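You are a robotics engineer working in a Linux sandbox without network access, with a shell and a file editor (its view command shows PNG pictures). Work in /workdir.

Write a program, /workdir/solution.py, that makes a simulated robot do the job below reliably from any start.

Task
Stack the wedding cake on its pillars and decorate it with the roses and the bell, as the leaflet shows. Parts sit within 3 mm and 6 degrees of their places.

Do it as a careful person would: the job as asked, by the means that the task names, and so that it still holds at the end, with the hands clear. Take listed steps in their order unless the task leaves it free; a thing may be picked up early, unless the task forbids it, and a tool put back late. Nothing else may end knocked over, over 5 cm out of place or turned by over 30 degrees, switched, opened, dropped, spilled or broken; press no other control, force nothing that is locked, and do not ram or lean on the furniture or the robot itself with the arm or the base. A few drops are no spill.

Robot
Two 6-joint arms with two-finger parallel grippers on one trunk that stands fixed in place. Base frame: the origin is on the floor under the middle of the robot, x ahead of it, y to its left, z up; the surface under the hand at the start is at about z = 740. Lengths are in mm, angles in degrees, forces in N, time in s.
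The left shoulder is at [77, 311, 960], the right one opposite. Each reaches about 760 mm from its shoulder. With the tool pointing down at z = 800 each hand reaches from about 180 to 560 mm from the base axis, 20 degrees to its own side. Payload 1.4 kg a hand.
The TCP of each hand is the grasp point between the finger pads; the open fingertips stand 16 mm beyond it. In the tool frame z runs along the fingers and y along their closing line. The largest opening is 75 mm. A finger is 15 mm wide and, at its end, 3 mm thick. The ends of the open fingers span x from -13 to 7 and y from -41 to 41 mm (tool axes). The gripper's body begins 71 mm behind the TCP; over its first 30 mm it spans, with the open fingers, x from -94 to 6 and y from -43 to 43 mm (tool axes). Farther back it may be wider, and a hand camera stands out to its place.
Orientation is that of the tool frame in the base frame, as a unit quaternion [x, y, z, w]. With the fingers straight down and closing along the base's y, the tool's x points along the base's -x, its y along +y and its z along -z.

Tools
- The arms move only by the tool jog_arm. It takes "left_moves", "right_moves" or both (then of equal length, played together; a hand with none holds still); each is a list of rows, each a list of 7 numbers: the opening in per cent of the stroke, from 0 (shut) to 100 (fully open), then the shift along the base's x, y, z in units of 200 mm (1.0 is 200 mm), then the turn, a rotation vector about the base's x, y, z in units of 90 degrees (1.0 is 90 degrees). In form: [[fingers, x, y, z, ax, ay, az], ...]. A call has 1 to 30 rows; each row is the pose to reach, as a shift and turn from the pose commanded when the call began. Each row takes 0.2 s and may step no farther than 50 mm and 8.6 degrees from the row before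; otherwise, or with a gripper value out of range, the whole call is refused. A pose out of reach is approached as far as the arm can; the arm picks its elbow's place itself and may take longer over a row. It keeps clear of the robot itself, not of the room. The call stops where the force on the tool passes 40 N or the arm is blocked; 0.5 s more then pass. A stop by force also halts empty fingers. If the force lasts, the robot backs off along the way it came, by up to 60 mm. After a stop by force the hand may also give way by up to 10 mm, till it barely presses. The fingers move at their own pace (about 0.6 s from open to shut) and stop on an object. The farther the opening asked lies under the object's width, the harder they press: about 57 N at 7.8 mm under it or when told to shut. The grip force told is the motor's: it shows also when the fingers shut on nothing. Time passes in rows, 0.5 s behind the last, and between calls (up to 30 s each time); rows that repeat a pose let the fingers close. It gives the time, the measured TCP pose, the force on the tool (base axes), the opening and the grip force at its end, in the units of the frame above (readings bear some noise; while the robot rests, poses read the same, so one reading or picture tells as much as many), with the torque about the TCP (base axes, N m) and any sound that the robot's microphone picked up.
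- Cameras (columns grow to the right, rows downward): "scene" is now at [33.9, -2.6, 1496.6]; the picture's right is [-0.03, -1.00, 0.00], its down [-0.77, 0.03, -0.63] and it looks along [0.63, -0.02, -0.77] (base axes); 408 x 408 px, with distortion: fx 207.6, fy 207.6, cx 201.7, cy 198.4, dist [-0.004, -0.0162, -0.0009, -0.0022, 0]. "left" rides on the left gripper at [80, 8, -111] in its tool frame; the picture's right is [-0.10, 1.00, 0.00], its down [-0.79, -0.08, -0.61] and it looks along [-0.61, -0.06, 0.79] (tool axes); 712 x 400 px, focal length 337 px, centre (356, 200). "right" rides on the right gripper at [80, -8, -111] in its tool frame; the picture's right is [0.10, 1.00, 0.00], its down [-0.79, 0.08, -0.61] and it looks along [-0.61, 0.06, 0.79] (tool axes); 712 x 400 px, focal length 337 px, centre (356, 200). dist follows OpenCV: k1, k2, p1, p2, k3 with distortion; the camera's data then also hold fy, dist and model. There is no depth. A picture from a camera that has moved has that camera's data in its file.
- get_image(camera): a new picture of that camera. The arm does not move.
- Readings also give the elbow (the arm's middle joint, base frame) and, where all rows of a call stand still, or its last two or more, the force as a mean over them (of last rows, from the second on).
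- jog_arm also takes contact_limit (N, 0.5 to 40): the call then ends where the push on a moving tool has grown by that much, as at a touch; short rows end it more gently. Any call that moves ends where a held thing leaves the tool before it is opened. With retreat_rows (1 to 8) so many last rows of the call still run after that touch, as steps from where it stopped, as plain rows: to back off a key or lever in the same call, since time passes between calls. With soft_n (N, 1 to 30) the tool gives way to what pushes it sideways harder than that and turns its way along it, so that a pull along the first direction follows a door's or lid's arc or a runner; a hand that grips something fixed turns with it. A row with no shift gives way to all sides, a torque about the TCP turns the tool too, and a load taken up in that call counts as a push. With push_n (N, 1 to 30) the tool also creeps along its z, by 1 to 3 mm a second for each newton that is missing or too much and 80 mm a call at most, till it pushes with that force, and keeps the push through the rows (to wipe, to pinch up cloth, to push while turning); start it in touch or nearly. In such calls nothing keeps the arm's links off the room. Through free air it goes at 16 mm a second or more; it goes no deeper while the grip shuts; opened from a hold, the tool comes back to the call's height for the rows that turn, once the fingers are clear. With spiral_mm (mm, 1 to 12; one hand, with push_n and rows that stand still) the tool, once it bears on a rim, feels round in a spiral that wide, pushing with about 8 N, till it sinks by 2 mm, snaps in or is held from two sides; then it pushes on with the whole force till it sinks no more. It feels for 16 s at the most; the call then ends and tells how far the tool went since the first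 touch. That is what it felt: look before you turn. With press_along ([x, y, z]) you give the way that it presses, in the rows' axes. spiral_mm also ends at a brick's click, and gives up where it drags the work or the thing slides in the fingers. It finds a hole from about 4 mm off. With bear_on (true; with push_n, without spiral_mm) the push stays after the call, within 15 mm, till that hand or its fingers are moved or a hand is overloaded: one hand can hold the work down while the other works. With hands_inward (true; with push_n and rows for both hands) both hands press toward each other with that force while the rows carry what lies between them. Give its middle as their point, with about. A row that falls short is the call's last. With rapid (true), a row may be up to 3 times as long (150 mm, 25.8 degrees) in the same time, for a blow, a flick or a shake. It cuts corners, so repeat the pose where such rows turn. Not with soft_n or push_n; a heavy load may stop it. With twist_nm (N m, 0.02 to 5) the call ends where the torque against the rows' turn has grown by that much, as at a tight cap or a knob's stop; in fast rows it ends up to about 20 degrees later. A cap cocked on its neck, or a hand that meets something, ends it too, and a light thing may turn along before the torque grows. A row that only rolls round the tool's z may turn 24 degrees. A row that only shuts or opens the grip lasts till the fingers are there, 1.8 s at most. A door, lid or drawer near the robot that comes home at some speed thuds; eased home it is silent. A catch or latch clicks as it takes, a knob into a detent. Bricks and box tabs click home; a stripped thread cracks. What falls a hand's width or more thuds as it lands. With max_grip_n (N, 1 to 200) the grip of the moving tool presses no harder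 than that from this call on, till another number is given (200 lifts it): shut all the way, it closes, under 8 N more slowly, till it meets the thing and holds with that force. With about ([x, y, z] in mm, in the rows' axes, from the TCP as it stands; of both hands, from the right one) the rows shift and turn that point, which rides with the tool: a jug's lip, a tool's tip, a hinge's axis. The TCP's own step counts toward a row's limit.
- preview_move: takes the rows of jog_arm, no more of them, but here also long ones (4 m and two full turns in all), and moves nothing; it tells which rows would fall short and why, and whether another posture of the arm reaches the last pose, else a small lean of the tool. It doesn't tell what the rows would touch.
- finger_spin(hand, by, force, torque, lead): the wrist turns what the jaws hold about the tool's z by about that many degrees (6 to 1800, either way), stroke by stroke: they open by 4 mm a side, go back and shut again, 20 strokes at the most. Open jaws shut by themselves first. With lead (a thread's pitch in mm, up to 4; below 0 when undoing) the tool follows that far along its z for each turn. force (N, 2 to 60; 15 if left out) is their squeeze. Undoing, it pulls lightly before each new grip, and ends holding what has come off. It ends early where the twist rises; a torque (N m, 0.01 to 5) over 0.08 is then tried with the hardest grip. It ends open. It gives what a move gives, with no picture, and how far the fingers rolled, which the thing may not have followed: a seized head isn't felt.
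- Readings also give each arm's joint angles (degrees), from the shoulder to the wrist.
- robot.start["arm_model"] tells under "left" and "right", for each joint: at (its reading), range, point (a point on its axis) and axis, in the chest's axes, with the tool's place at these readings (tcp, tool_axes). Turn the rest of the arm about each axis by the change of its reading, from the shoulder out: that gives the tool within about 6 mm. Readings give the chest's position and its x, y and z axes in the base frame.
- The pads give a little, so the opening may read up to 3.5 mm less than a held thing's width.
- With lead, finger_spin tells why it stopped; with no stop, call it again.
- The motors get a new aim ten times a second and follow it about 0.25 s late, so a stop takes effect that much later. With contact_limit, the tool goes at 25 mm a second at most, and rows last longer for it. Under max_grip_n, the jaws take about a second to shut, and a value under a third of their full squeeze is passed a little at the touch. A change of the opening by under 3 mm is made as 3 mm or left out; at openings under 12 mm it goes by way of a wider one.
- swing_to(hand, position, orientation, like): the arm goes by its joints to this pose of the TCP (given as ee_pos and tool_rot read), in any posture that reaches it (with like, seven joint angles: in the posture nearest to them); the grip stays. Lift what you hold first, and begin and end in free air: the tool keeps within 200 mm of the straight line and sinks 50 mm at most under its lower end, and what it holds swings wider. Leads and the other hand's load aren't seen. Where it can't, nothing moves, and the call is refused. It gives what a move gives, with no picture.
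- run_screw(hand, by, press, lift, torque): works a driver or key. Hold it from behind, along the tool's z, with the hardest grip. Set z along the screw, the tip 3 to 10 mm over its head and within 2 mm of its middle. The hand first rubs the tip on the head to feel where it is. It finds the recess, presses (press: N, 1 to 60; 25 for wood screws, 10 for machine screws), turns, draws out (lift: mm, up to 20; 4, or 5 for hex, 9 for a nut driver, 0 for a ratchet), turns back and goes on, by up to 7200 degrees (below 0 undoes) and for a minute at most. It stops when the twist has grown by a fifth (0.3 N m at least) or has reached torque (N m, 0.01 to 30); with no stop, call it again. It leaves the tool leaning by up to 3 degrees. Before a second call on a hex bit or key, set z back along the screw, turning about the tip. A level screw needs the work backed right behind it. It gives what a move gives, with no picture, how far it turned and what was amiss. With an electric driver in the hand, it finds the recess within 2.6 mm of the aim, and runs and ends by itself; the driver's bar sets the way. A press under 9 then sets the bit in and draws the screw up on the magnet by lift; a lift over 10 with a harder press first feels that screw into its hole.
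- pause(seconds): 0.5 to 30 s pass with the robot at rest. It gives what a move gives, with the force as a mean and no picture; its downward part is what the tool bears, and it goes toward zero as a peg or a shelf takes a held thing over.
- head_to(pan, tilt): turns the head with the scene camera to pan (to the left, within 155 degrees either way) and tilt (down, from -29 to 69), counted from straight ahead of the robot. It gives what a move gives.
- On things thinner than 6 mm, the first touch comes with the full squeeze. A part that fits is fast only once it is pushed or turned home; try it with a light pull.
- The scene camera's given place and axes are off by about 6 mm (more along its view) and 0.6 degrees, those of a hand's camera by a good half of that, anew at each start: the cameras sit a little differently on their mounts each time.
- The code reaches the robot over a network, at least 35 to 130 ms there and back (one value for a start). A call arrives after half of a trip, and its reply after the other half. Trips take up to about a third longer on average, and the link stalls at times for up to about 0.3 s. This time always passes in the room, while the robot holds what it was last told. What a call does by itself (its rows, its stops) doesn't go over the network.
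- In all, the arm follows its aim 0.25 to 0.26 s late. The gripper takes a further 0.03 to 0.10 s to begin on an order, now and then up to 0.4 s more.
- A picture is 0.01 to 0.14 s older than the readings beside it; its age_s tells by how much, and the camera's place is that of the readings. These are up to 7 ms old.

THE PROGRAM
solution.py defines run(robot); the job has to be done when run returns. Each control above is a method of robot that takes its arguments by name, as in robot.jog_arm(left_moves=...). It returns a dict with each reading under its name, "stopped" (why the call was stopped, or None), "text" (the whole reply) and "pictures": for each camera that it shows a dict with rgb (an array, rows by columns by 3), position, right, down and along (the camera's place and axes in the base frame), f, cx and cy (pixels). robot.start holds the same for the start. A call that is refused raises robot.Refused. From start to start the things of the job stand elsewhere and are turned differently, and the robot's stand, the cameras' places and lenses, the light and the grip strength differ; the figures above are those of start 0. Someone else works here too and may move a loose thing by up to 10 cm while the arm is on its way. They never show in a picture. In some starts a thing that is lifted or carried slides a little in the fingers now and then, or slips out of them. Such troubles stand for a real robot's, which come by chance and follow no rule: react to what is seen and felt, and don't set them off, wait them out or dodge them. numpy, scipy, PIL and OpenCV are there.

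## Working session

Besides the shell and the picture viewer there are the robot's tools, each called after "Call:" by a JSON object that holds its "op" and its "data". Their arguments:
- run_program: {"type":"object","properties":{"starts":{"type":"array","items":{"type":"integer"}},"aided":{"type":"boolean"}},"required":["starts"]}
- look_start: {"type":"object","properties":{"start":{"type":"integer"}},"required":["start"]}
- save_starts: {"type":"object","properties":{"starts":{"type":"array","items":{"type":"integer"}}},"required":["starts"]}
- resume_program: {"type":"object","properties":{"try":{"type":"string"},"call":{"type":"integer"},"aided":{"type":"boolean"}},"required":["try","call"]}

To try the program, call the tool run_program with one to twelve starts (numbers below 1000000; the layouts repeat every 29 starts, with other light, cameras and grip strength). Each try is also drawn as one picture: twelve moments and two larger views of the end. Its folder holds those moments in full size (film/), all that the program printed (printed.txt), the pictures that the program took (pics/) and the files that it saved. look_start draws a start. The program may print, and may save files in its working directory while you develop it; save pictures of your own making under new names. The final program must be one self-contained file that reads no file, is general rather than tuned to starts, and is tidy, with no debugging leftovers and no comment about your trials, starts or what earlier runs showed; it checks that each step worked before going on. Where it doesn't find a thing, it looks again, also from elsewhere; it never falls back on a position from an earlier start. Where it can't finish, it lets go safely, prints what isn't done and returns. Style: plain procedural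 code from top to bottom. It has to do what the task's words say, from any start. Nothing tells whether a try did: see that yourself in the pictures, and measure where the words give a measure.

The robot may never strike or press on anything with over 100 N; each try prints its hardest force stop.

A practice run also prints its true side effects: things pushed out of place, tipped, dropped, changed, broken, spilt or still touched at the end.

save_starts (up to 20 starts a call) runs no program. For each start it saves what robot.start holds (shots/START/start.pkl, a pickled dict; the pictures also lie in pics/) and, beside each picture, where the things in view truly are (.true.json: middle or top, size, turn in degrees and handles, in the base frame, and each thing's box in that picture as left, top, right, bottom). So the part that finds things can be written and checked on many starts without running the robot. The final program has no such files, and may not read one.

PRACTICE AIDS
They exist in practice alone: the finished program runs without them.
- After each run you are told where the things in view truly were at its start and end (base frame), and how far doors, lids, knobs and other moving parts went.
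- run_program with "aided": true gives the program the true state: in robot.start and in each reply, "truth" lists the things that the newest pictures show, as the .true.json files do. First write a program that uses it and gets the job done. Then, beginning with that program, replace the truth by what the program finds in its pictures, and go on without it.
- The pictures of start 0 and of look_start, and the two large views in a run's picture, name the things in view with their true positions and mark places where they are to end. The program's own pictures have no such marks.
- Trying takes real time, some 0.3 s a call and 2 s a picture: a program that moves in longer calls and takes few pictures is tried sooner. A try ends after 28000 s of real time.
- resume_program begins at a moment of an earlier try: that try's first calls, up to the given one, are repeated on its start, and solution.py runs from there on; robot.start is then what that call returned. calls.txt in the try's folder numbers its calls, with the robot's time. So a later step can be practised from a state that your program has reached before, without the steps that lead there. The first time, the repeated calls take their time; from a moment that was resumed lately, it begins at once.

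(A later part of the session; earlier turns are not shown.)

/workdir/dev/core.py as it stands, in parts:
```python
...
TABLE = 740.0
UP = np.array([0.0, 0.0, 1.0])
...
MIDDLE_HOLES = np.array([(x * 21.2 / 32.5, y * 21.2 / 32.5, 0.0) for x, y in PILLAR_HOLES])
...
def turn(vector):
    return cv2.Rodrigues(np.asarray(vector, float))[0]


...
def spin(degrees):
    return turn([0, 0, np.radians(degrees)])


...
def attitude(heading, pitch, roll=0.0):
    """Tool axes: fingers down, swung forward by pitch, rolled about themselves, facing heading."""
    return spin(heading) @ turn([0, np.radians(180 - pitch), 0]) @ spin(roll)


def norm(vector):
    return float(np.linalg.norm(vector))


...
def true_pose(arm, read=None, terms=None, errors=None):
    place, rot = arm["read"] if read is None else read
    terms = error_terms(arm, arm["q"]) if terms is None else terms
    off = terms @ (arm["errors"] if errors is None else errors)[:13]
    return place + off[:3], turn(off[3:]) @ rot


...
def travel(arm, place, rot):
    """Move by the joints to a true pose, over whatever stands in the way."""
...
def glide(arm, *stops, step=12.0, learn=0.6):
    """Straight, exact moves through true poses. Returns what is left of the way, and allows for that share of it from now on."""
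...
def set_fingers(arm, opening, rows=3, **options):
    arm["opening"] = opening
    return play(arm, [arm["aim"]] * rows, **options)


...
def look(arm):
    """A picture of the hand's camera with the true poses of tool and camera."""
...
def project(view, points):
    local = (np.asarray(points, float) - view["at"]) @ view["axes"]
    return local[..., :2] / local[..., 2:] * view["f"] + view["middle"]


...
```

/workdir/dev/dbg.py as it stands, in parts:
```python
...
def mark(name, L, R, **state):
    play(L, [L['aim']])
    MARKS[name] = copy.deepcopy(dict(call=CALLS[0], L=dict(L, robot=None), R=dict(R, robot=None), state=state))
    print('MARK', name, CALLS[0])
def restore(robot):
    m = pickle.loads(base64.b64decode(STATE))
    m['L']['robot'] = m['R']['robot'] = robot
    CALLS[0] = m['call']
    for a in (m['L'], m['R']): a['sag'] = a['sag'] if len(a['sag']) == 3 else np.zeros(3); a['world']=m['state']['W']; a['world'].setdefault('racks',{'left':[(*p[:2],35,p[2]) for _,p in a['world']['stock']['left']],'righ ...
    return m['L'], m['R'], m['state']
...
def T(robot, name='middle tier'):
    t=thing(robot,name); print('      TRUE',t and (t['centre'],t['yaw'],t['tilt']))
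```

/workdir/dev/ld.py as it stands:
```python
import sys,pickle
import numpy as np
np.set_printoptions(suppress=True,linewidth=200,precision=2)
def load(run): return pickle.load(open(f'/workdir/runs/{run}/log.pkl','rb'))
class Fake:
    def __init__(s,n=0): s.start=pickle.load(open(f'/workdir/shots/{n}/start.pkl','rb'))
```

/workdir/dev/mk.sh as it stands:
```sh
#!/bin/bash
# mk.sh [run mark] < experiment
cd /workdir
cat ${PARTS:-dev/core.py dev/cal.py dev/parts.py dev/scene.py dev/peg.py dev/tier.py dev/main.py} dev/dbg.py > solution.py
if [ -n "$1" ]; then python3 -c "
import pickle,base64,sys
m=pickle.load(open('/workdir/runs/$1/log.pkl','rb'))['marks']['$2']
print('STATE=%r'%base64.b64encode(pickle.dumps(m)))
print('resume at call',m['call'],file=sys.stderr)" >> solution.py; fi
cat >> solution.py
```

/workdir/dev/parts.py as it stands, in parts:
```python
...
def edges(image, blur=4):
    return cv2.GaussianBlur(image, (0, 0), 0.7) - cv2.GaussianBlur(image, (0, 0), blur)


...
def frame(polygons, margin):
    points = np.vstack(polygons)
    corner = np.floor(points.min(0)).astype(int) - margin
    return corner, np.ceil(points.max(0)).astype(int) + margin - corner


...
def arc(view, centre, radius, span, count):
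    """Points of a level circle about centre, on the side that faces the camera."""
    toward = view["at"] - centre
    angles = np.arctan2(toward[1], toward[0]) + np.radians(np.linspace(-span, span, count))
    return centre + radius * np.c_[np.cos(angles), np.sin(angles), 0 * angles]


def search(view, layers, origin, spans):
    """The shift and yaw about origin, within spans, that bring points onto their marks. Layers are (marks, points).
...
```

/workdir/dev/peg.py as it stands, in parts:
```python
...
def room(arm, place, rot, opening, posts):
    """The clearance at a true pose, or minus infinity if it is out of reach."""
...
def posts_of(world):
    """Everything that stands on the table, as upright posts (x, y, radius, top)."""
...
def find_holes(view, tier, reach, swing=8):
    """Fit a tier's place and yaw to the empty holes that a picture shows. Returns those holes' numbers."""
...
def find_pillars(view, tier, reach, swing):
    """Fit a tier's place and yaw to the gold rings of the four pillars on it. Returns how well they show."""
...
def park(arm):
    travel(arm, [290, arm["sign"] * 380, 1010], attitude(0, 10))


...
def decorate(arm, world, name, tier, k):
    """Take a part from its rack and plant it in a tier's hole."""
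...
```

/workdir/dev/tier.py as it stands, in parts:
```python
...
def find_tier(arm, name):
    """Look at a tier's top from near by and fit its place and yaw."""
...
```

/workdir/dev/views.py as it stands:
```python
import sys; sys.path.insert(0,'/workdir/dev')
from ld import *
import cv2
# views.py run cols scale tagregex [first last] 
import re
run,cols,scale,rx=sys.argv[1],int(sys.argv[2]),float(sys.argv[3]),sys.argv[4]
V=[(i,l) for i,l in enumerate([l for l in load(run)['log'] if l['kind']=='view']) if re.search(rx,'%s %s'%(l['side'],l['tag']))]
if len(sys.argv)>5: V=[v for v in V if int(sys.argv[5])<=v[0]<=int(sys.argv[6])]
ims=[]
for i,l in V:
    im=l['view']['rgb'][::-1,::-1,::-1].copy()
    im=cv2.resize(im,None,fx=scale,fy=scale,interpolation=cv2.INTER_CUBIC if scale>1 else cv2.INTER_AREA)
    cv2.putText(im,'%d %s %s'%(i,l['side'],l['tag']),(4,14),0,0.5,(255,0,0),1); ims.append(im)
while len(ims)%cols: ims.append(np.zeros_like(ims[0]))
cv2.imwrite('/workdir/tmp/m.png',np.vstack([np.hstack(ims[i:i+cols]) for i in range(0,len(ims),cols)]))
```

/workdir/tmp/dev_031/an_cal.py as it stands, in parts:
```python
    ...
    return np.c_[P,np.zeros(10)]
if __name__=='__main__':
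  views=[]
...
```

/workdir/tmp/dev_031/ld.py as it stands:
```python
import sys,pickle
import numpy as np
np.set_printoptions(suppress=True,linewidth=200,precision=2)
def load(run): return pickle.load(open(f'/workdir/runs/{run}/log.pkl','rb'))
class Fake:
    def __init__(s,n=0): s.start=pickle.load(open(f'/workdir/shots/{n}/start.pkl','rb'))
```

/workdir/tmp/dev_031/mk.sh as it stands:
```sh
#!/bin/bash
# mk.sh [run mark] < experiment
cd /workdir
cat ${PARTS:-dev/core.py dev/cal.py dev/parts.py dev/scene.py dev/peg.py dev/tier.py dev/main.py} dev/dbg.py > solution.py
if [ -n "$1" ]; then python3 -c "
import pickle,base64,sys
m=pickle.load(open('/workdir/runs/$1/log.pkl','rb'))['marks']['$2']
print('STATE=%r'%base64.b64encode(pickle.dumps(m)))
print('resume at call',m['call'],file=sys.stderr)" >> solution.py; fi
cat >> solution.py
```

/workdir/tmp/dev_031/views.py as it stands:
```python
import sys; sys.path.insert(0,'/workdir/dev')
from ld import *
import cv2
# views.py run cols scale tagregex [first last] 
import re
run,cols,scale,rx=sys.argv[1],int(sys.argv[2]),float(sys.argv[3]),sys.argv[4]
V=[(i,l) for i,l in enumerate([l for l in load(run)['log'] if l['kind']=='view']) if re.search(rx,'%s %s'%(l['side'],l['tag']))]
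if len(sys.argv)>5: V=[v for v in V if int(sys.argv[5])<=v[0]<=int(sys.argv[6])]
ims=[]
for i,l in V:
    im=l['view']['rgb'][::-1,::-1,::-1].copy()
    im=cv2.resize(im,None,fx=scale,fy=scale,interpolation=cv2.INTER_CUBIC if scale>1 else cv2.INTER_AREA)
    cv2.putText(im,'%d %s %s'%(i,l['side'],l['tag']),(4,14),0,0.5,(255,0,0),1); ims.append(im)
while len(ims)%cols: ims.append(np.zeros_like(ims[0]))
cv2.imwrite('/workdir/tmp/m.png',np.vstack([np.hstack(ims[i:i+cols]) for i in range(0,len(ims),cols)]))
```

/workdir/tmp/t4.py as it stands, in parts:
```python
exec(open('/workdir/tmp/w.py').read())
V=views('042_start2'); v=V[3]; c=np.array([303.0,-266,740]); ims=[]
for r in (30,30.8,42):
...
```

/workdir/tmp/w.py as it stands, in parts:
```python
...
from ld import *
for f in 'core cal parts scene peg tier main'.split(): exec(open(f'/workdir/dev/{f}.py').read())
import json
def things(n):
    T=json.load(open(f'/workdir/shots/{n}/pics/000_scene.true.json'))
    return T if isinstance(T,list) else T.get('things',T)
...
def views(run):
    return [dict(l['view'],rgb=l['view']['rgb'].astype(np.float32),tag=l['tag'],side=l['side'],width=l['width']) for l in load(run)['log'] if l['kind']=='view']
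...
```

View /workdir/tmp/m.png

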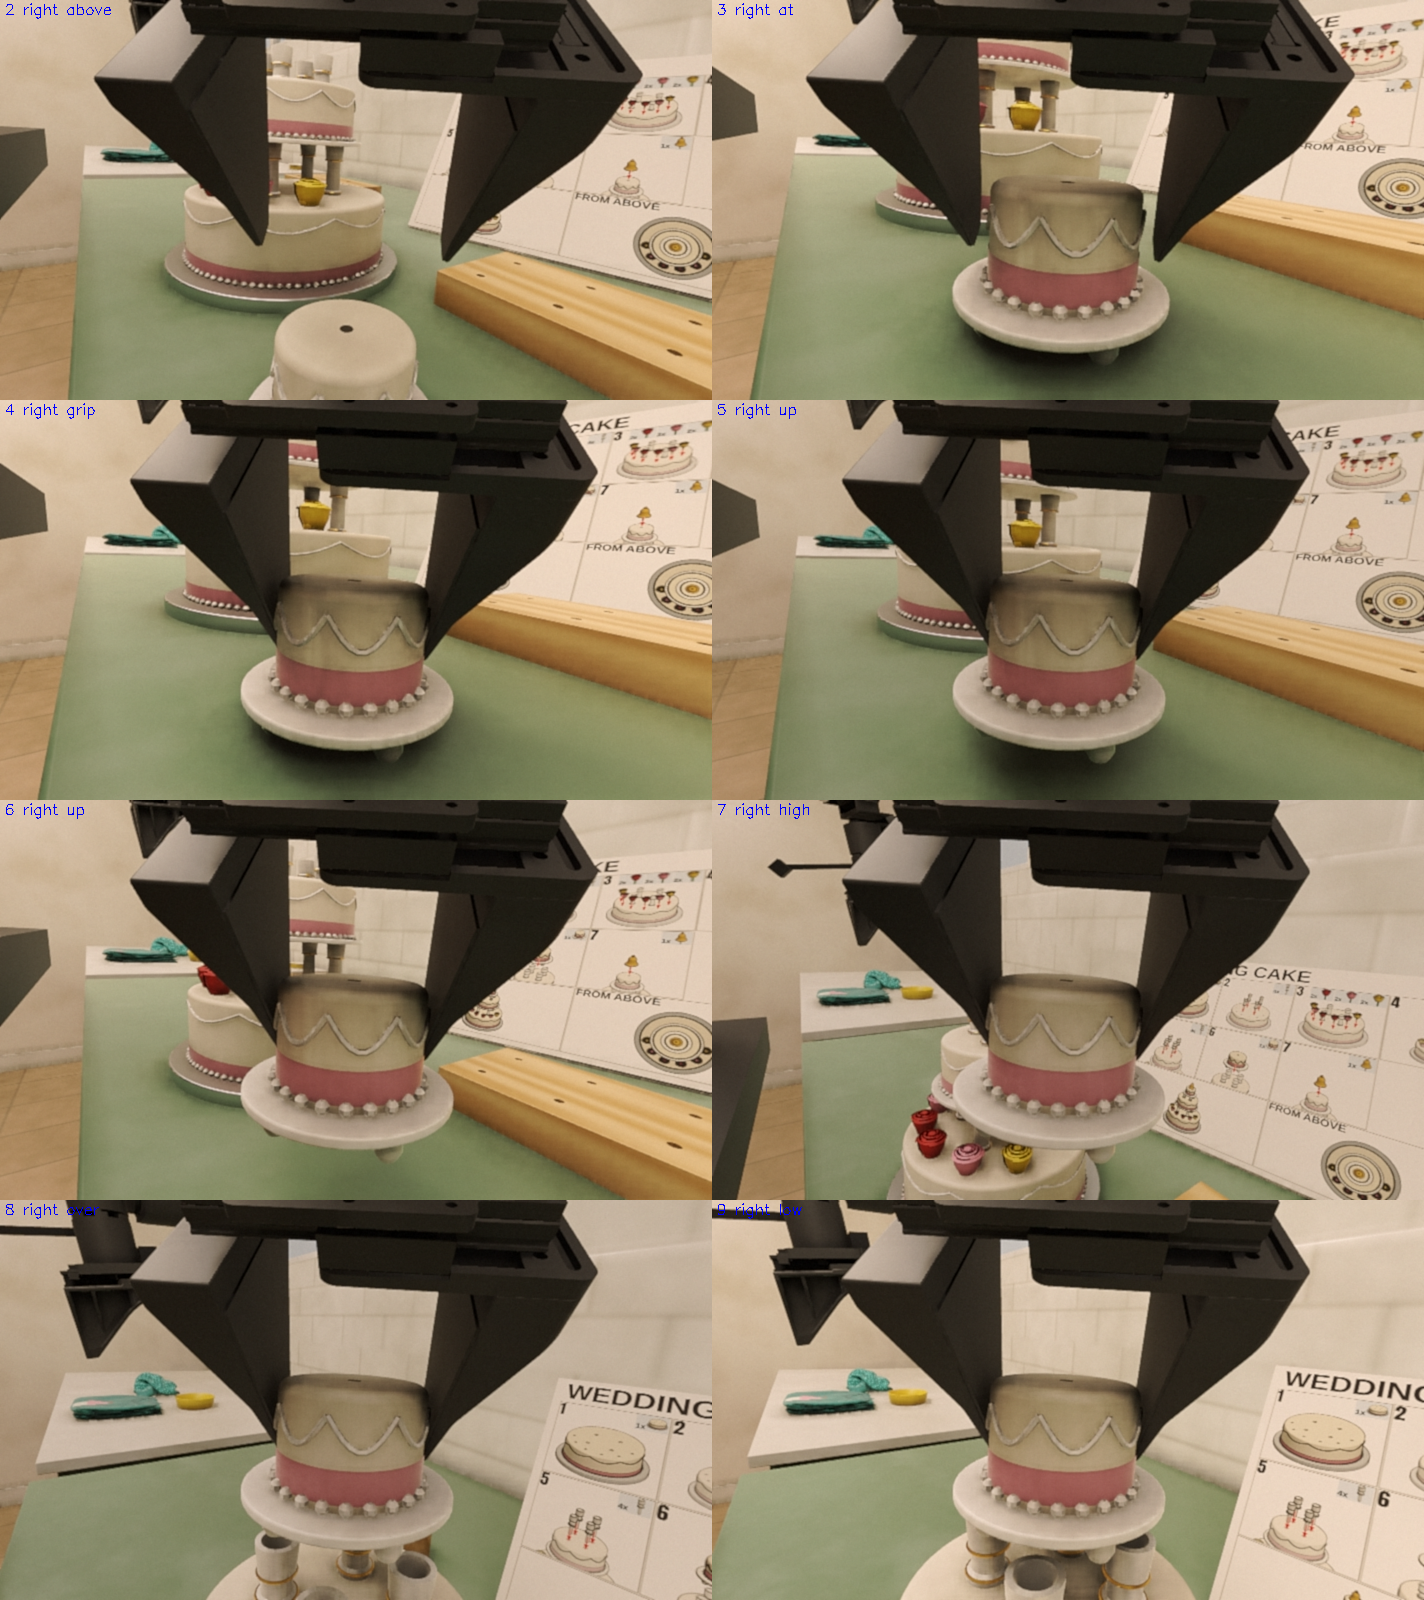

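```bash
cd /workdir; cat > tmp/t1.py <<'E'
exec(open('/workdir/tmp/w.py').read())
V=views('042_start2')
ims=[]
for i in (4,5):
    v=V[i]; logs=np.log(cv2.GaussianBlur(v['rgb']/v['white'],(0,0),0.7)+8)
    red=logs[...,0]-logs[...,1]; blue=logs[...,2]-logs[...,1]; br=logs.mean(2)
    def grad(a): return np.hypot(cv2.Sobel(a,-1,1,0),cv2.Sobel(a,-1,0,1))/8
    row=[v['rgb'][...,::-1]]+[np.dstack([a]*3) for a in (grad(red)*2000, 128+edges(blue,3)*2500, grad(br)*1500,128+edges(br,8)*400)]
    ims.append(np.hstack([cv2.resize(np.clip(a,0,255)[::-1,::-1][160:400,225:475].astype(np.uint8),None,fx=1.5,fy=1.5,interpolation=cv2.INTER_CUBIC) for a in row]))
cv2.imwrite('tmp/m.png',np.vstack(ims))
for n in range(20):
    N={t['name']:t for t in things(n)}
    print(n,[ (N[k+' tier']['centre'][:2],N[k+' tier']['yaw']) for k in ('bottom','middle','top')])
E
python3 tmp/t1.py
```

```text
0 [([407.0, -27.0], -91.0), ([357.0, 212.0], -93.0), ([365.0, -219.0], -110.0)]
1 [([429.0, -33.0], -94.0), ([351.0, 221.0], -116.0), ([338.0, -293.0], -72.0)]
2 [([386.0, -53.0], -96.0), ([417.0, 221.0], -66.0), ([300.0, -270.0], -53.0)]
3 [([409.0, -49.0], -83.0), ([334.0, 208.0], -83.0), ([331.0, -278.0], -78.0)]
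4 [([469.0, -54.0], -102.0), ([364.0, 216.0], -78.0), ([339.0, -287.0], -91.0)]
5 [([386.0, -51.0], -79.0), ([430.0, 194.0], -81.0), ([307.0, -264.0], -79.0)]
6 [([387.0, -44.0], -98.0), ([428.0, 225.0], -65.0), ([348.0, -274.0], -73.0)]
7 [([416.0, -47.0], -84.0), ([335.0, 222.0], -100.0), ([339.0, -253.0], -117.0)]
8 [([432.0, -62.0], -93.0), ([344.0, 213.0], -120.0), ([322.0, -265.0], -113.0)]
9 [([393.0, -56.0], -100.0), ([347.0, 203.0], -85.0), ([353.0, -261.0], -86.0)]
10 [([463.0, -36.0], -88.0), ([338.0, 216.0], -103.0), ([387.0, -247.0], -92.0)]
11 [([467.0, -54.0], -90.0), ([308.0, 188.0], -101.0), ([296.0, -276.0], -91.0)]
12 [([430.0, -57.0], -84.0), ([365.0, 235.0], -77.0), ([296.0, -253.0], -89.0)]
13 [([471.0, -42.0], -93.0), ([331.0, 224.0], -94.0), ([381.0, -277.0], -88.0)]
14 [([453.0, -48.0], -92.0), ([325.0, 207.0], -88.0), ([311.0, -254.0], -76.0)]
15 [([431.0, -65.0], -85.0), ([402.0, 202.0], -84.0), ([308.0, -282.0], -108.0)]
16 [([446.0, -67.0], -94.0), ([320.0, 223.0], -102.0), ([317.0, -266.0], -105.0)]
17 [([471.0, -52.0], -103.0), ([398.0, 191.0], -91.0), ([313.0, -268.0], -93.0)]
18 [([394.0, -63.0], -91.0), ([342.0, 216.0], -57.0), ([340.0, -280.0], -106.0)]
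19 [([390.0, -66.0], -95.0), ([392.0, 200.0], -95.0), ([304.0, -280.0], -65.0)]
```

View /workdir/tmp/m.png

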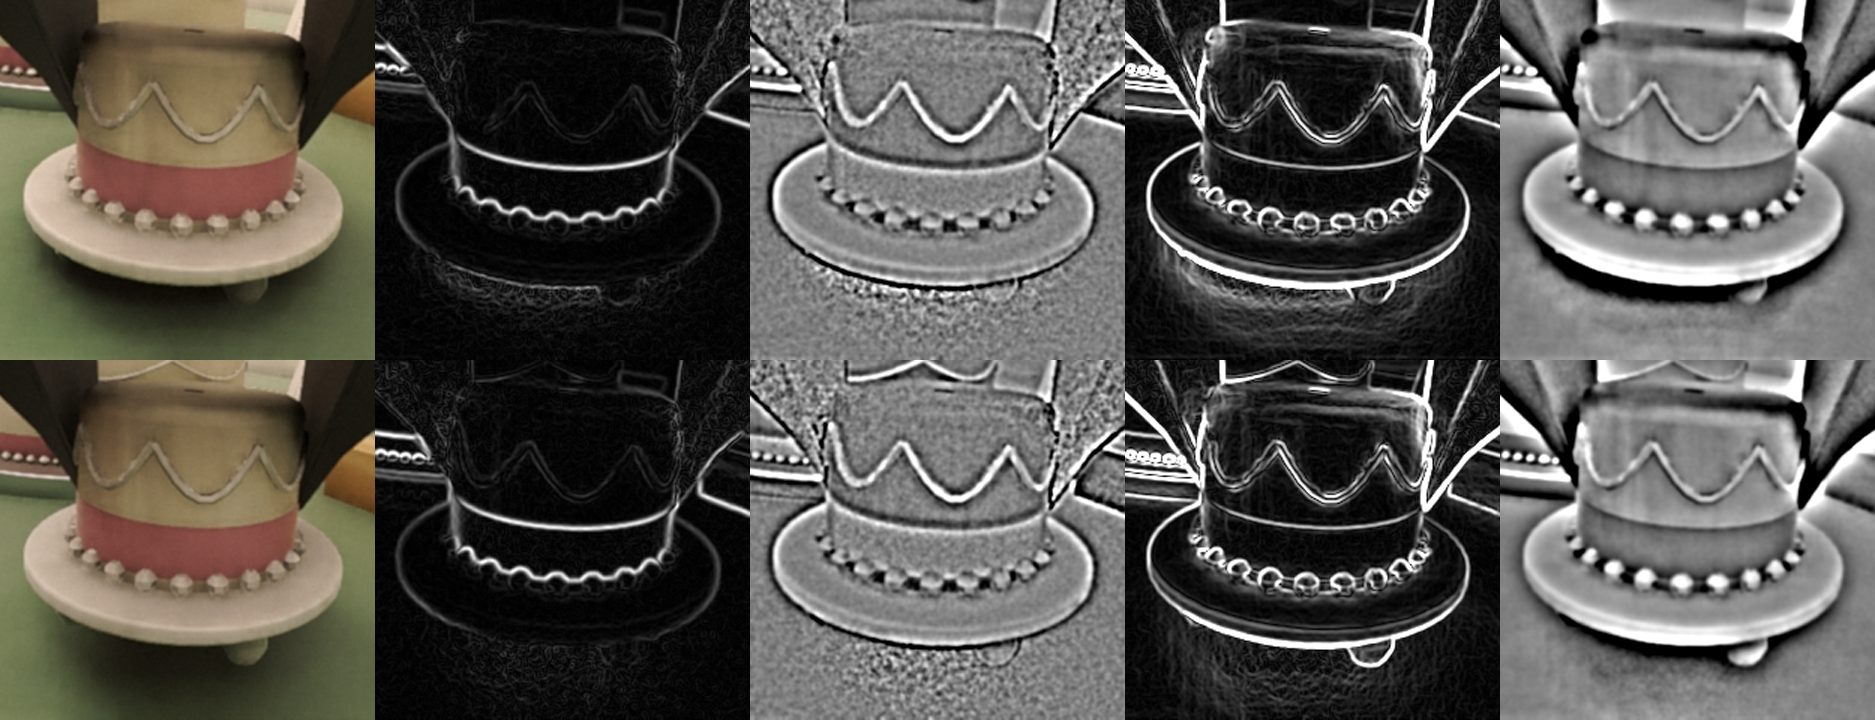

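```bash
cd /workdir; cat > tmp/t2.py <<'E'
exec(open('/workdir/tmp/w.py').read())
def slope(image):
    return np.hypot(cv2.Sobel(image, -1, 1, 0), cv2.Sobel(image, -1, 0, 1)) / 8
def top_layers(view, base, yaw):
    logs = np.log(cv2.GaussianBlur(view["rgb"], (0, 0), 0.7) + 8)
    rim = arc(view, base + 14 * UP, 41.8, 110, 31) - np.outer(np.clip(4 * np.cos(np.radians(np.linspace(-110, 110, 31))), -1.7, 1.7), UP)
    piping = arc(view, base + 46.5 * UP, 30.5, 62, 63)
    piping[:, 2] -= 10.5 * np.abs(np.sin(4 * (np.arctan2(*(piping - base).T[1::-1]) - np.radians(yaw))))
    return [(np.tanh(slope(logs.mean(2)) / 0.15), rim), (np.tanh(slope(logs[..., 0] - logs[..., 1]) / 0.15), arc(view, base + 30 * UP, 30, 60, 15)),
            (np.tanh(edges(logs[..., 2] - logs[..., 1], 3) / 0.06), piping)]
def sample(view,marks,points):
    return cv2.remap(marks,project(view,points)[None].astype(np.float32),None,cv2.INTER_LINEAR).mean()
if __name__=='__main__':
  V=views('042_start2')
  tool0=V[4]['tool']; ims=[]
  for i in (3,4,5,6,7,8,9):
    v=V[i]; p,r=v['tool']
    back=tool0[1]@r.T
    if i>3: v=dict(v,at=tool0[0]+back@(v['at']-p),axes=back@v['axes'])
    base=np.array([303,-266,740.])
    t=time.time()
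    s,c=search(v,top_layers(v,base,0)[:2],base,[6,6,5,0]); b1=base+c[:3]
    sc=[sample(v,*top_layers(v,b1,y)[2]) for y in range(0,45,3)]; y=3*np.argmax(sc)
    s2,c=search(v,top_layers(v,b1,y),b1,[3,3,3,4]); b2=b1+c[:3]; y2=y+c[3]
    print(i,round(s,2),b1,y,round(s2,2),b2,round(y2,1),[round(float(sample(v,*l)),2) for l in top_layers(v,b2,y2)],round(time.time()-t,1))
    im=cv2.resize(v['rgb'].astype(np.uint8)[...,::-1],None,fx=3,fy=3,interpolation=cv2.INTER_CUBIC)
    for m,pts in top_layers(v,b2,y2):
        for q in project(v,pts): cv2.circle(im,tuple(((q+.5)*3).astype(int)),1,(255,0,0),-1)
    for a in y2+np.arange(4)*90:
        for z in (0,4,8):
          for q in project(v,arc(v,b2+spin(a)@[30,0,z],4.5,180,13)): cv2.circle(im,tuple(((q+.5)*3).astype(int)),1,(0,0,255),-1)
    ims.append(im[::-1,::-1][480:1200,690:1400])
  cv2.imwrite('tmp/m.png',np.hstack([ims[2],ims[3],ims[5]]))
E
python3 tmp/t2.py
```

```text
3 0.62 [ 303.36 -267.03  739.79] 39 0.51 [ 303.15 -267.29  740.15] 38.3 [0.69, 0.53, 0.32] 0.5
4 0.53 [ 301.9  -266.51  739.96] 39 0.41 [ 301.18 -266.72  740.32] 40.8 [0.56, 0.47, 0.19] 0.4
5 0.5 [ 302.13 -266.39  739.86] 39 0.4 [ 301.21 -266.71  740.32] 40.6 [0.48, 0.48, 0.22] 0.4
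6 0.51 [ 303.72 -265.4   739.1 ] 39 0.39 [ 304.51 -264.41  739.  ] 38.5 [0.4, 0.49, 0.29] 0.4
7 0.43 [ 301.88 -266.21  739.94] 39 0.37 [ 301.59 -266.24  740.13] 40.4 [0.37, 0.48, 0.26] 0.4
8 0.42 [ 303.99 -265.09  738.94] 39 0.36 [ 304.88 -263.84  738.79] 38.7 [0.26, 0.44, 0.39] 0.5
9 0.42 [ 303.79 -265.3   739.04] 39 0.37 [ 304.68 -264.15  738.9 ] 38.6 [0.26, 0.46, 0.37] 0.4
```

View /workdir/tmp/m.png

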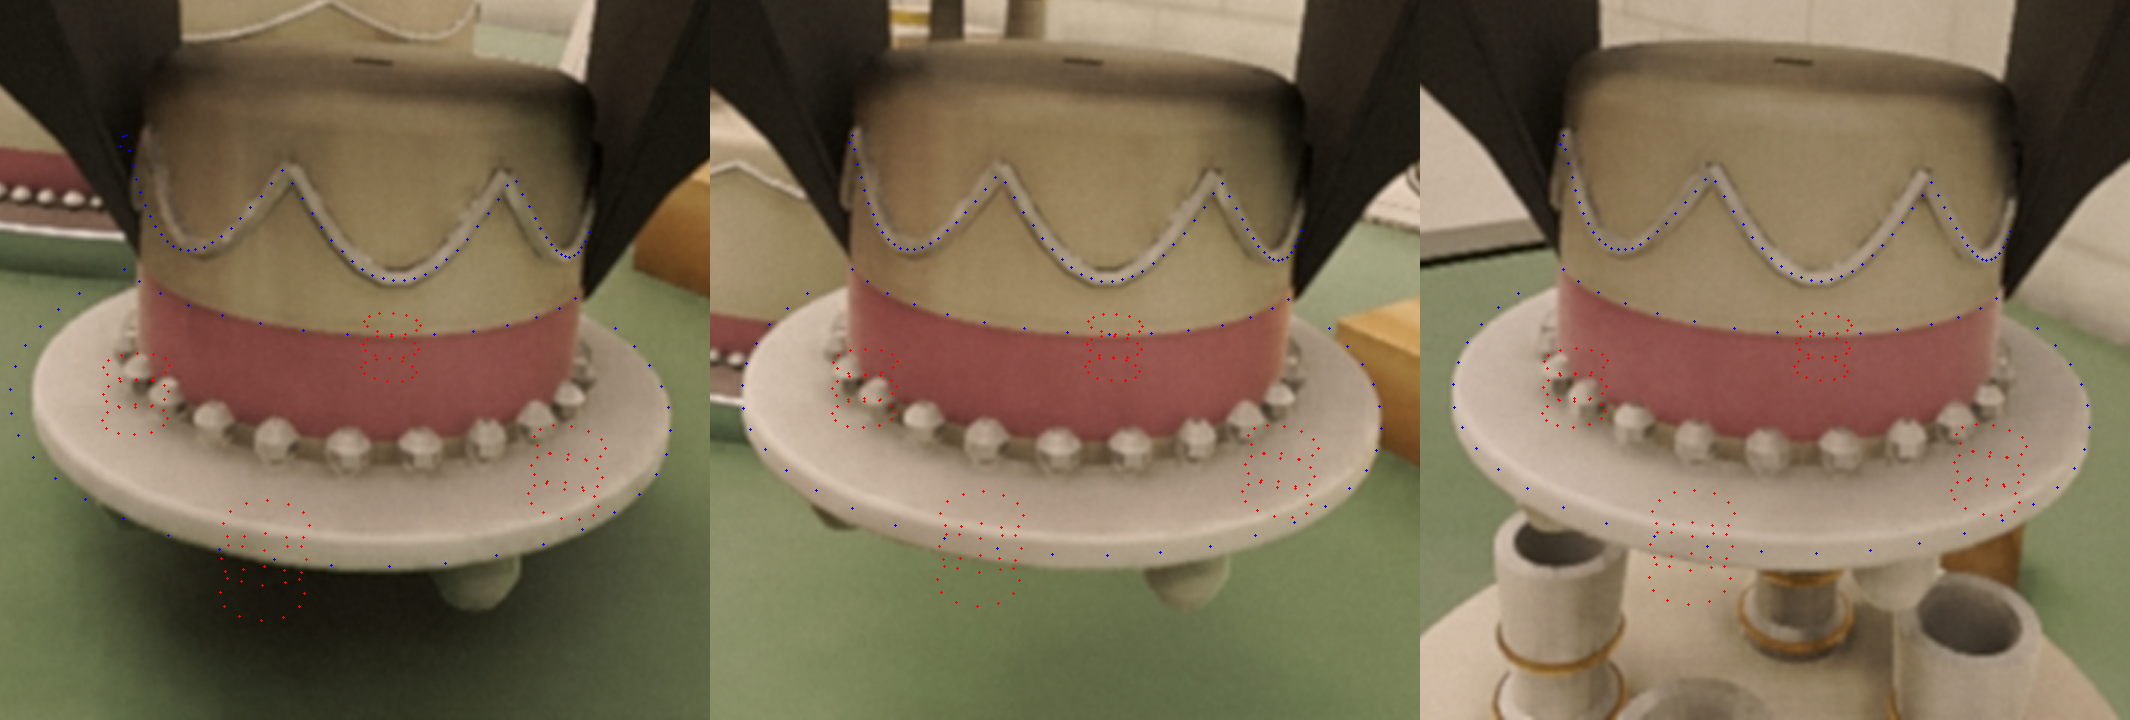

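```bash
cd /workdir; cat > tmp/t3.py <<'E'
exec(open('/workdir/tmp/w.py').read())
from scipy.ndimage import map_coordinates
def slope(image):
    return np.hypot(cv2.Sobel(image, -1, 1, 0), cv2.Sobel(image, -1, 0, 1)) / 8
V=views('042_start2'); ims=[]
for i in (3,5,6,0,1):
    v=V[i]; logs = np.log(cv2.GaussianBlur(v["rgb"], (0, 0), 0.7) + 8)
    lin=cv2.GaussianBlur(v['rgb'],(0,0),0.7)
    M=[slope(lin[...,2])/20,slope(lin[...,0]-lin[...,1])/20,edges(logs[...,2]-logs[...,1],3)/0.06,-edges(logs.mean(2),3)/.2]
    b0=np.array([303,-266.5,740.])+(v['tool'][0]-V[4]['tool'][0] if i>3 else 0)
    def pts(x):
        base=b0+x[:3]; T=turn(np.radians([x[3],x[4],0]))
        a=np.linspace(-105,105,61)
        rim=arc(v,base+14*UP,42,105,61)-np.outer(np.clip(8*np.cos(np.radians(a+0))-8*42/np.hypot(*(v['at']-base)[:2]),-2,2),UP)
        pip=arc(v,base+(46.5+x[7])*UP,30.5+x[9],62,63); pip[:,2]-=(10.5+x[8])*np.abs(np.sin(4*(np.arctan2(*(pip-base).T[1::-1])-np.radians(39+x[5]))))
        P=[rim,arc(v,base+(30+x[6])*UP,30.3,65,21),pip,base[None]+56*UP]
        return [(p-base-30*UP)@T.T+base+30*UP for p in P]
    best=None
    for z0 in (0,2):
      x=np.zeros(10); x[6]=x[7]=z0; x[2]=-z0/2
      for s in (3,1.5,0.3):
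        B=[cv2.GaussianBlur(m,(0,0),s) for m in M]
        f=lambda x:-sum(w*map_coordinates(m,project(v,p).T[::-1],order=1).mean() for w,m,p in zip((2,1,1,.3),B,pts(x)))+0.002*(x[3]**2+x[4]**2)+0.0005*(x[5:]**2).sum()
        r=minimize(f,x,method='Powell'); x=r.x
      print(i,round(r.fun,2),x)
      if best is None or r.fun<best.fun: best=r
    x=best.x
    im=cv2.resize(v['rgb'].astype(np.uint8)[...,::-1],None,fx=3,fy=3,interpolation=cv2.INTER_CUBIC)
    for p in pts(x):
        for q in project(v,p): cv2.circle(im,tuple(((q+.5)*3).astype(int)),1,(255,0,0),-1)
    for a in 39+x[5]+45+np.arange(4)*90:
        c=b0+x[:3]+spin(a)@[30,0,4.5]; q=project(v,c); cv2.circle(im,tuple(((q+.5)*3).astype(int)),int(3*4.5*337/((c-v['at'])@v['axes'][:,2])),(0,0,255),1)
    ims.append(im[::-1,::-1][480:1200,690:1400])
cv2.imwrite('tmp/m.png',np.hstack([ims[0],ims[1],ims[4]]))
E
python3 tmp/t3.py
```

```text
3 -3.8 [ 1.73  1.46 -2.24 -1.05  0.27 -0.71  0.9   1.76  0.6  -0.38]
3 -3.8 [ 1.72  1.43 -2.24 -1.08  0.29 -0.73  0.89  1.77  0.61 -0.39]
5 -3.13 [ 2.09  3.06 -2.84 -0.63 -0.31 -0.62  1.35  2.87  1.16 -0.51]
5 -3.13 [ 2.02  3.   -2.88 -0.76 -0.14 -0.57  1.35  2.65  0.94 -0.53]
6 -3.24 [ 2.06  3.06 -3.09 -1.16  0.65 -0.76  1.04  2.28  0.81 -0.52]
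6 -3.24 [ 2.04  3.07 -3.05 -1.15  0.55 -0.75  1.06  2.47  1.04 -0.5 ]
0 -4.2 [ 0.27  0.76  0.11 -0.55 -1.01  0.35  3.08  1.8  -0.1  -0.69]
0 -4.22 [ 0.62  0.73 -0.82 -0.43 -0.37  0.11  2.7   1.71  0.04 -0.6 ]
1 -3.04 [ 0.13  0.55 -1.32 -0.05 -1.15  0.27  6.05  4.15 -0.03 -0.84]
1 -3.05 [ 0.14  0.56 -1.76 -0.2  -0.66  0.03  6.1   4.22 -0.09 -0.77]
```

View /workdir/tmp/m.png

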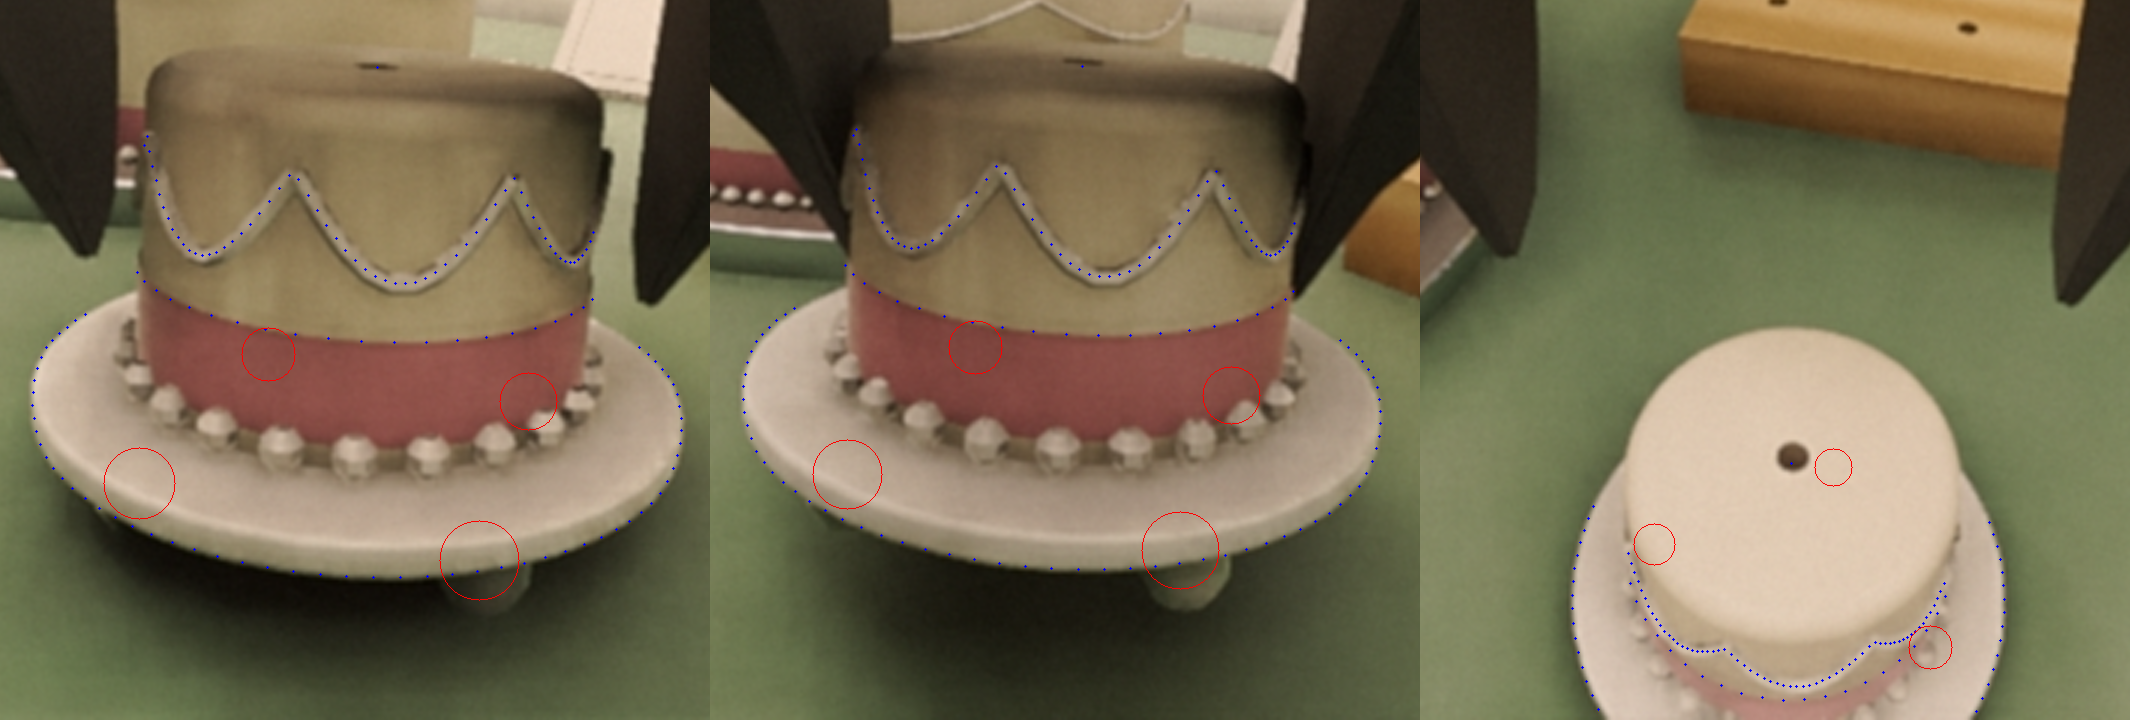

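```bash
cd /workdir; cat > dev/top.py <<'E'


# ---------------------------------------------------------------- the top tier, in one hand

def slope(image):
    return np.tanh(np.hypot(cv2.Sobel(image, -1, 1, 0), cv2.Sobel(image, -1, 0, 1)) / 1.2)


def sample(view, marks, points):
    return float(cv2.remap(marks, project(view, points)[None].astype(np.float32), None, cv2.INTER_LINEAR).mean())


def top_layers(view, base, yaw):
    """The top tier's rim, ribbon and piping, each as its marks in a picture and its points."""
    logs = np.log(cv2.GaussianBlur(view["rgb"], (0, 0), 0.7) + 8)
    rim, piping = arc(view, base + 14 * UP, 41.7, 105, 31), arc(view, base + 48.3 * UP, 30, 62, 63)
    rim[:, 2] -= np.clip(8 * np.cos(np.radians(np.linspace(-105, 105, 31))) - 2.4, -2, 2)
    piping[:, 2] -= 11.2 * np.abs(np.sin(4 * (np.arctan2(piping[:, 1] - base[1], piping[:, 0] - base[0]) - np.radians(yaw))))
    return [(slope(logs[..., 2]), rim), (slope(logs[..., 0] - logs[..., 1]), arc(view, base + 31 * UP, 30.2, 62, 15)),
            (np.tanh(edges(logs[..., 2] - logs[..., 1], 3) / 0.06), piping)]


def find_top(view, base, yaw=None):
    """Fit the middle of the top tier's feet and, from its piping, its yaw. Returns how well it shows, and these two."""
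    base = base + search(view, top_layers(view, base, 0)[:2], base, [7, 7, 6, 0])[1][:3]
    yaw = max(np.arange(-21, 22, 3) + (yaw or 0), key=lambda yaw: sample(view, *top_layers(view, base, yaw)[2]))
    score, change = search(view, top_layers(view, base, yaw), base, [3, 3, 3, 4])
    return score, base + change[:3], yaw + change[3]


def foot_score(view, base, yaw):
    """How well the nearest foot shows under the top tier's rim if the tier has this yaw."""
    foot = min(base + MIDDLE_HOLES @ spin(yaw).T, key=lambda foot: norm(foot - view["at"]))
    marks = slope(np.log(cv2.GaussianBlur(view["rgb"].mean(2), (0, 0), 0.7) + 8))
    return sample(view, cv2.dilate(marks, np.ones((5, 5))), arc(view, foot, 4.3, 50, 7))


def take_top(arm, posts):
    """Grip the top tier lightly by its sides and lift it a little. Returns its feet's middle and its axes in the tool's frame."""
    tiers = arm["world"]["tiers"]
    find_tier(arm, "top")
    base = tiers["top"]["top"] * [1, 1, 0] + TABLE * UP
    heights = (39, 105, tiers["middle"]["top"][2] - TABLE + 100)
    heading = max(range(-90, 101, 10), key=lambda heading: min(
        [room(arm, base + up * UP, attitude(heading, 42), 75, posts) for up in heights] + [14]) - abs(heading - 45) / 40)
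    rot = attitude(heading, 42)
    travel(arm, base + 105 * UP, rot)
    if not find_holes(look(arm), tiers["top"], 10):
        return None
    base[:2] = tiers["top"]["top"][:2]
    glide(arm, (base + 75 * UP, rot), step=8)
    glide(arm, (base + 39 * UP, rot), step=5)
    score, seen, yaw = find_top(look(arm), base)
    print("top at", heading, "%.2f" % score, seen - base, yaw)
    set_fingers(arm, 0, rows=9, max_grip_n=4.5)
    place, rot = true_pose(arm)
    glide(arm, (place + 15 * UP, rot), step=3)
    view = look(arm)
    score, base, yaw = find_top(view, seen + view["tool"][0] - place)
    feet = [foot_score(view, base, yaw + extra) for extra in (0, 45)]
    print("top up", arm["width"], "%.2f" % score, base - seen - view["tool"][0] + place, yaw, np.round(feet, 2))
    place, rot = view["tool"]
    return rot.T @ (base - place), rot.T @ spin(yaw + 45 * np.argmax(feet))


def yaw_of(axes):
    return np.degrees(np.arctan2(axes[1, 0], axes[0, 0]))


def stack_top(arm):
    """Lower the top tier's feet into the short pillars."""
    world = arm["world"]
    middle, top = world["tiers"]["middle"], world["tiers"]["top"]
    posts = posts_of(dict(world, tiers={name: tier for name, tier in world["tiers"].items() if name != "top"}))
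    grip = take_top(arm, posts)

    def pose(offset, quarter):
        axes = spin(middle["yaw"] + quarter) @ grip[1].T
        return middle["top"] + 18 * UP + spin(yaw_of(-axes)) @ offset - axes @ grip[0], axes

    def measure(reach):
        view = look(arm)
        place, rot = view["tool"]
        score, base, yaw = find_top(view, place + rot @ grip[0], yaw_of(rot @ grip[1]))
        before = middle["top"], middle["yaw"]
        rings = find_pillars(view, middle, reach, reach / 2)
        print("  top %.2f" % score, base - place - rot @ grip[0], round(yaw - yaw_of(rot @ grip[1]), 1), "rings %.3f" % rings, middle["top"] - before[0], round(middle["yaw"] - before[1], 1), "rel", base - middle["top"] - 18 * UP)
        return rot.T @ (base - place), rot.T @ spin(yaw)

    side = [-45, 60 * arm["sign"], 35]
    quarter = max((0, 90, 180, 270), key=lambda quarter: min([room(arm, *pose(offset, quarter), 75, posts) for offset in (side, [0, 0, 0], [0, 0, 55])] + [20])
                  - abs(yaw_of(-pose(side, quarter)[1]) - 35) / 20)
    place, rot = true_pose(arm)
    glide(arm, (np.r_[place[:2], pose(side, quarter)[0][2]], rot), pose(side, quarter), step=14)
    grip = measure(12)
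    glide(arm, pose([0, 0, 30], quarter), step=8)
    grip = measure(4)
    for height in (24, 20, 17):
        left = glide(arm, pose([0, 0, height], quarter), step=1.5)
    print("left", left)
    grip = measure(2)
    T(arm["robot"], "top tier")
    left = glide(arm, pose([0, 0, -1], quarter), step=1.2, learn=0)
    print("left", left)
    measure(1)
    glide(arm, true_pose(arm), learn=0)
    set_fingers(arm, 75, rows=5)
    place, rot = true_pose(arm)
    glide(arm, (place + 55 * UP, rot), step=8)
    top["top"], top["yaw"] = middle["top"] + 74 * UP, middle["yaw"]
    print("hole", find_holes(look(arm), top, 8), top["top"] - middle["top"])
E
sed -i 's#dev/tier.py dev/main.py#dev/tier.py dev/top.py dev/main.py#' dev/mk.sh; sed -i "s/peg tier main/peg tier top main/" tmp/w.py
cat > tmp/t4.py <<'E'
exec(open('/workdir/tmp/w.py').read())
V=views('042_start2'); tool0=V[4]['tool']
for i in (3,4,5,6,7,8,9):
    v=V[i]; p,r=v['tool']; back=tool0[1]@r.T
    if i>3: v=dict(v,at=tool0[0]+back@(v['at']-p),axes=back@v['axes'])
    t=time.time(); s,b,y=find_top(v,np.array([303,-266,740.])); print(i,round(s,2),b,round(y,1),[round(foot_score(v,b,y+e),2) for e in (0,45)],round(time.time()-t,1))
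print(np.round([yaw_of(-attitude(h,42)) for h in (-60,0,50,120)]))
E
python3 tmp/t4.py
dev/mk.sh 041_start2 shorts <<'E'
def experiment(robot):
    L,R,S=restore(robot); W=S['W']
    stack_top(R)
    T(robot,'top tier')
    mark('top',L,R,W=W)
    decorate(R,W,'bell',W['tiers']['top'],0)
    park(R)
E
```

```text
3 0.64 [ 304.27 -265.8   738.44] -6.8 [0.52, 0.46] 0.5
4 0.6 [ 304.38 -264.32  737.84] -6.5 [0.55, 0.5] 0.4
5 0.59 [ 304.36 -264.39  737.96] -6.6 [0.19, 0.9] 0.4
6 0.6 [ 304.47 -264.18  737.84] -6.5 [0.05, 0.31] 0.4
7 0.52 [ 304.44 -264.11  737.82] -6.3 [0.61, 0.67] 0.4
8 0.55 [ 304.49 -264.26  737.82] -6.4 [0.09, 0.7] 0.4
9 0.56 [ 304.39 -264.45  737.92] -6.7 [0.36, 0.92] 0.4
[-60.  -0.  50. 120.]resume at call 453
```

Call:
{"op": "resume_program", "data": {"try": "041_start2", "call": 453, "aided": true}}

```text
start 2: the program crashed; ended at 872 s after 39 calls; force stops 0; side effects: wc bell is still touched; picture: runs/043_start2/film.png
truly, at the start (base frame, mm): bottom tier middle [386.0, -53.0, 778.0], turned -96.0 degrees; middle tier middle [417.0, 221.0, 773.0], turned -66.0 degrees; top tier middle [300.0, -270.0, 768.0], turned -53.0 degrees; bell topper middle [466.0, -411.0, 778.0], turned -91.0 degrees; tall pillar middle [631.0, 276.0, 793.0], turned -88.0 degrees; short pillar middle [577.0, 274.0, 788.0], turned -88.0 degrees; tall pillar middle [632.0, 224.0, 793.0], turned -88.0 degrees; short pillar middle [578.0, 222.0, 788.0], turned -88.0 degrees; tall pillar middle [633.0, 172.0, 793.0], turned -88.0 degrees; short pillar middle [579.0, 170.0, 788.0], turned -88.0 degrees; tall pillar middle [635.0, 120.0, 793.0], turned -88.0 degrees; short pillar middle [581.0, 118.0, 788.0], turned -88.0 degrees; rose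 pick middle [468.0, -351.0, 770.0], turned -91.0 degrees; rose pick middle [528.0, -352.0, 770.0], turned -91.0 degrees; rose pick middle [530.0, -232.0, 770.0], turned -91.0 degrees; rose pick middle [469.0, -291.0, 770.0], turned -91.0 degrees
truly, at the end (base frame, mm): bottom tier middle [386.0, -53.0, 778.0], turned -96.0 degrees; middle tier middle [386.0, -53.0, 888.0], turned -96.0 degrees; top tier middle [387.0, -52.0, 967.0], turned -95.0 degrees; bell topper middle [374.0, -91.0, 1058.0], turned -40.0 degrees; tall pillar middle [422.0, -24.0, 820.0], turned -118.0 degrees; rose pick middle [364.0, -129.0, 817.0], turned -63.0 degrees; rose pick middle [339.0, 12.0, 817.0], turned -61.0 degrees; rose pick middle [312.0, -23.0, 817.0], turned -78.0 degrees; rose pick middle [307.0, -66.0, 817.0], turned -42.0 degrees; rose pick middle [326.0, -106.0, 817.0], turned -111.0 degrees; rose pick middle [381.0, 27.0, 817.0], turned -1.0 degrees; rose rack middle [498.0, -322.0, 755.0], turned -91.0 degrees; pillar rack middle [604.0, 197.0, 765.0], turned -88.0 degrees
TEXT 454 
find top [np.int64(0)] [ 302.85 -265.93  796.  ] 0.0
find top [np.int64(0)] [ 302.96 -265.88  796.  ] 0.0
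top at 50 0.63 [ 1.17  1.82 -1.47] -6.8
top up 56.6 0.57 [1.36 0.79 0.17] -7.056 [0.19 0.92]
  top 0.47 [0.38 1.08 0.22] 1.2 rings 0.061 [-1.06 -3.99 -1.82] 0.1 rel [-34.52 -60.65  32.98]
  top 0.42 [-0.02  0.84  0.43] 1.0 rings 0.032 [ 2.56 -0.22 -0.83] 0.5 rel [-3.55 -0.53 28.85]
left [-1.36  0.37 -1.08]
  top 0.41 [-0.49  1.07  0.59] 1.2 rings 0.035 [ 2.1   1.54 -1.92] -1.6 rel [-1.59 -0.69 20.32]
      TRUE ([388.0, -54.0, 982.0], -96.0, 3)
left [ 0.52 -2.62 -4.95]
  top 0.47 [ 0.4  -1.19 -0.54] 0.3 rings 0.054 [-0.8  -0.36  1.92] 0.7 rel [0.7  1.2  1.09]
hole [np.int64(0)] [-0.19 -1.32 73.98]
      TRUE ([387.0, -52.0, 967.0], -95.0, 0)
MARK top 482
plan bell 0 room 8.0 hold 19 pitch 24 [-14, 38]
  stand 0.70 [ 472.74 -403.12  767.46]
  stand 0.71 [ 472.2  -403.29  767.46]
  took 23.0 [ 5.61 -0.   27.9 ]
  held -0.00 [ 3.    1.27 27.75] [-19.99  -3.02 -53.62] (0.72, array([-3.81, -7.44])) holes 1 True [386.52 -46.09 992.75]
Traceback (most recent call last):
  File "solution.py", line 1280, in run
    try: experiment(Counted(robot))
         ~~~~~~~~~~^^^^^^^^^^^^^^^^
  File "solution.py", line 1290, in experiment
    decorate(R,W,'bell',W['tiers']['top'],0)
    ~~~~~~~~^^^^^^^^^^^^^^^^^^^^^^^^^^^^^^^^
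  File "solution.py", line 919, in decorate
    raise Failed("the %s did not go in" % name)
<run_path>.Failed: the bell did not go in
```

```bash
cd /workdir; python3 dev/views.py 043_start2 2 1 '.' 5 12
```

```text
(no output)
```

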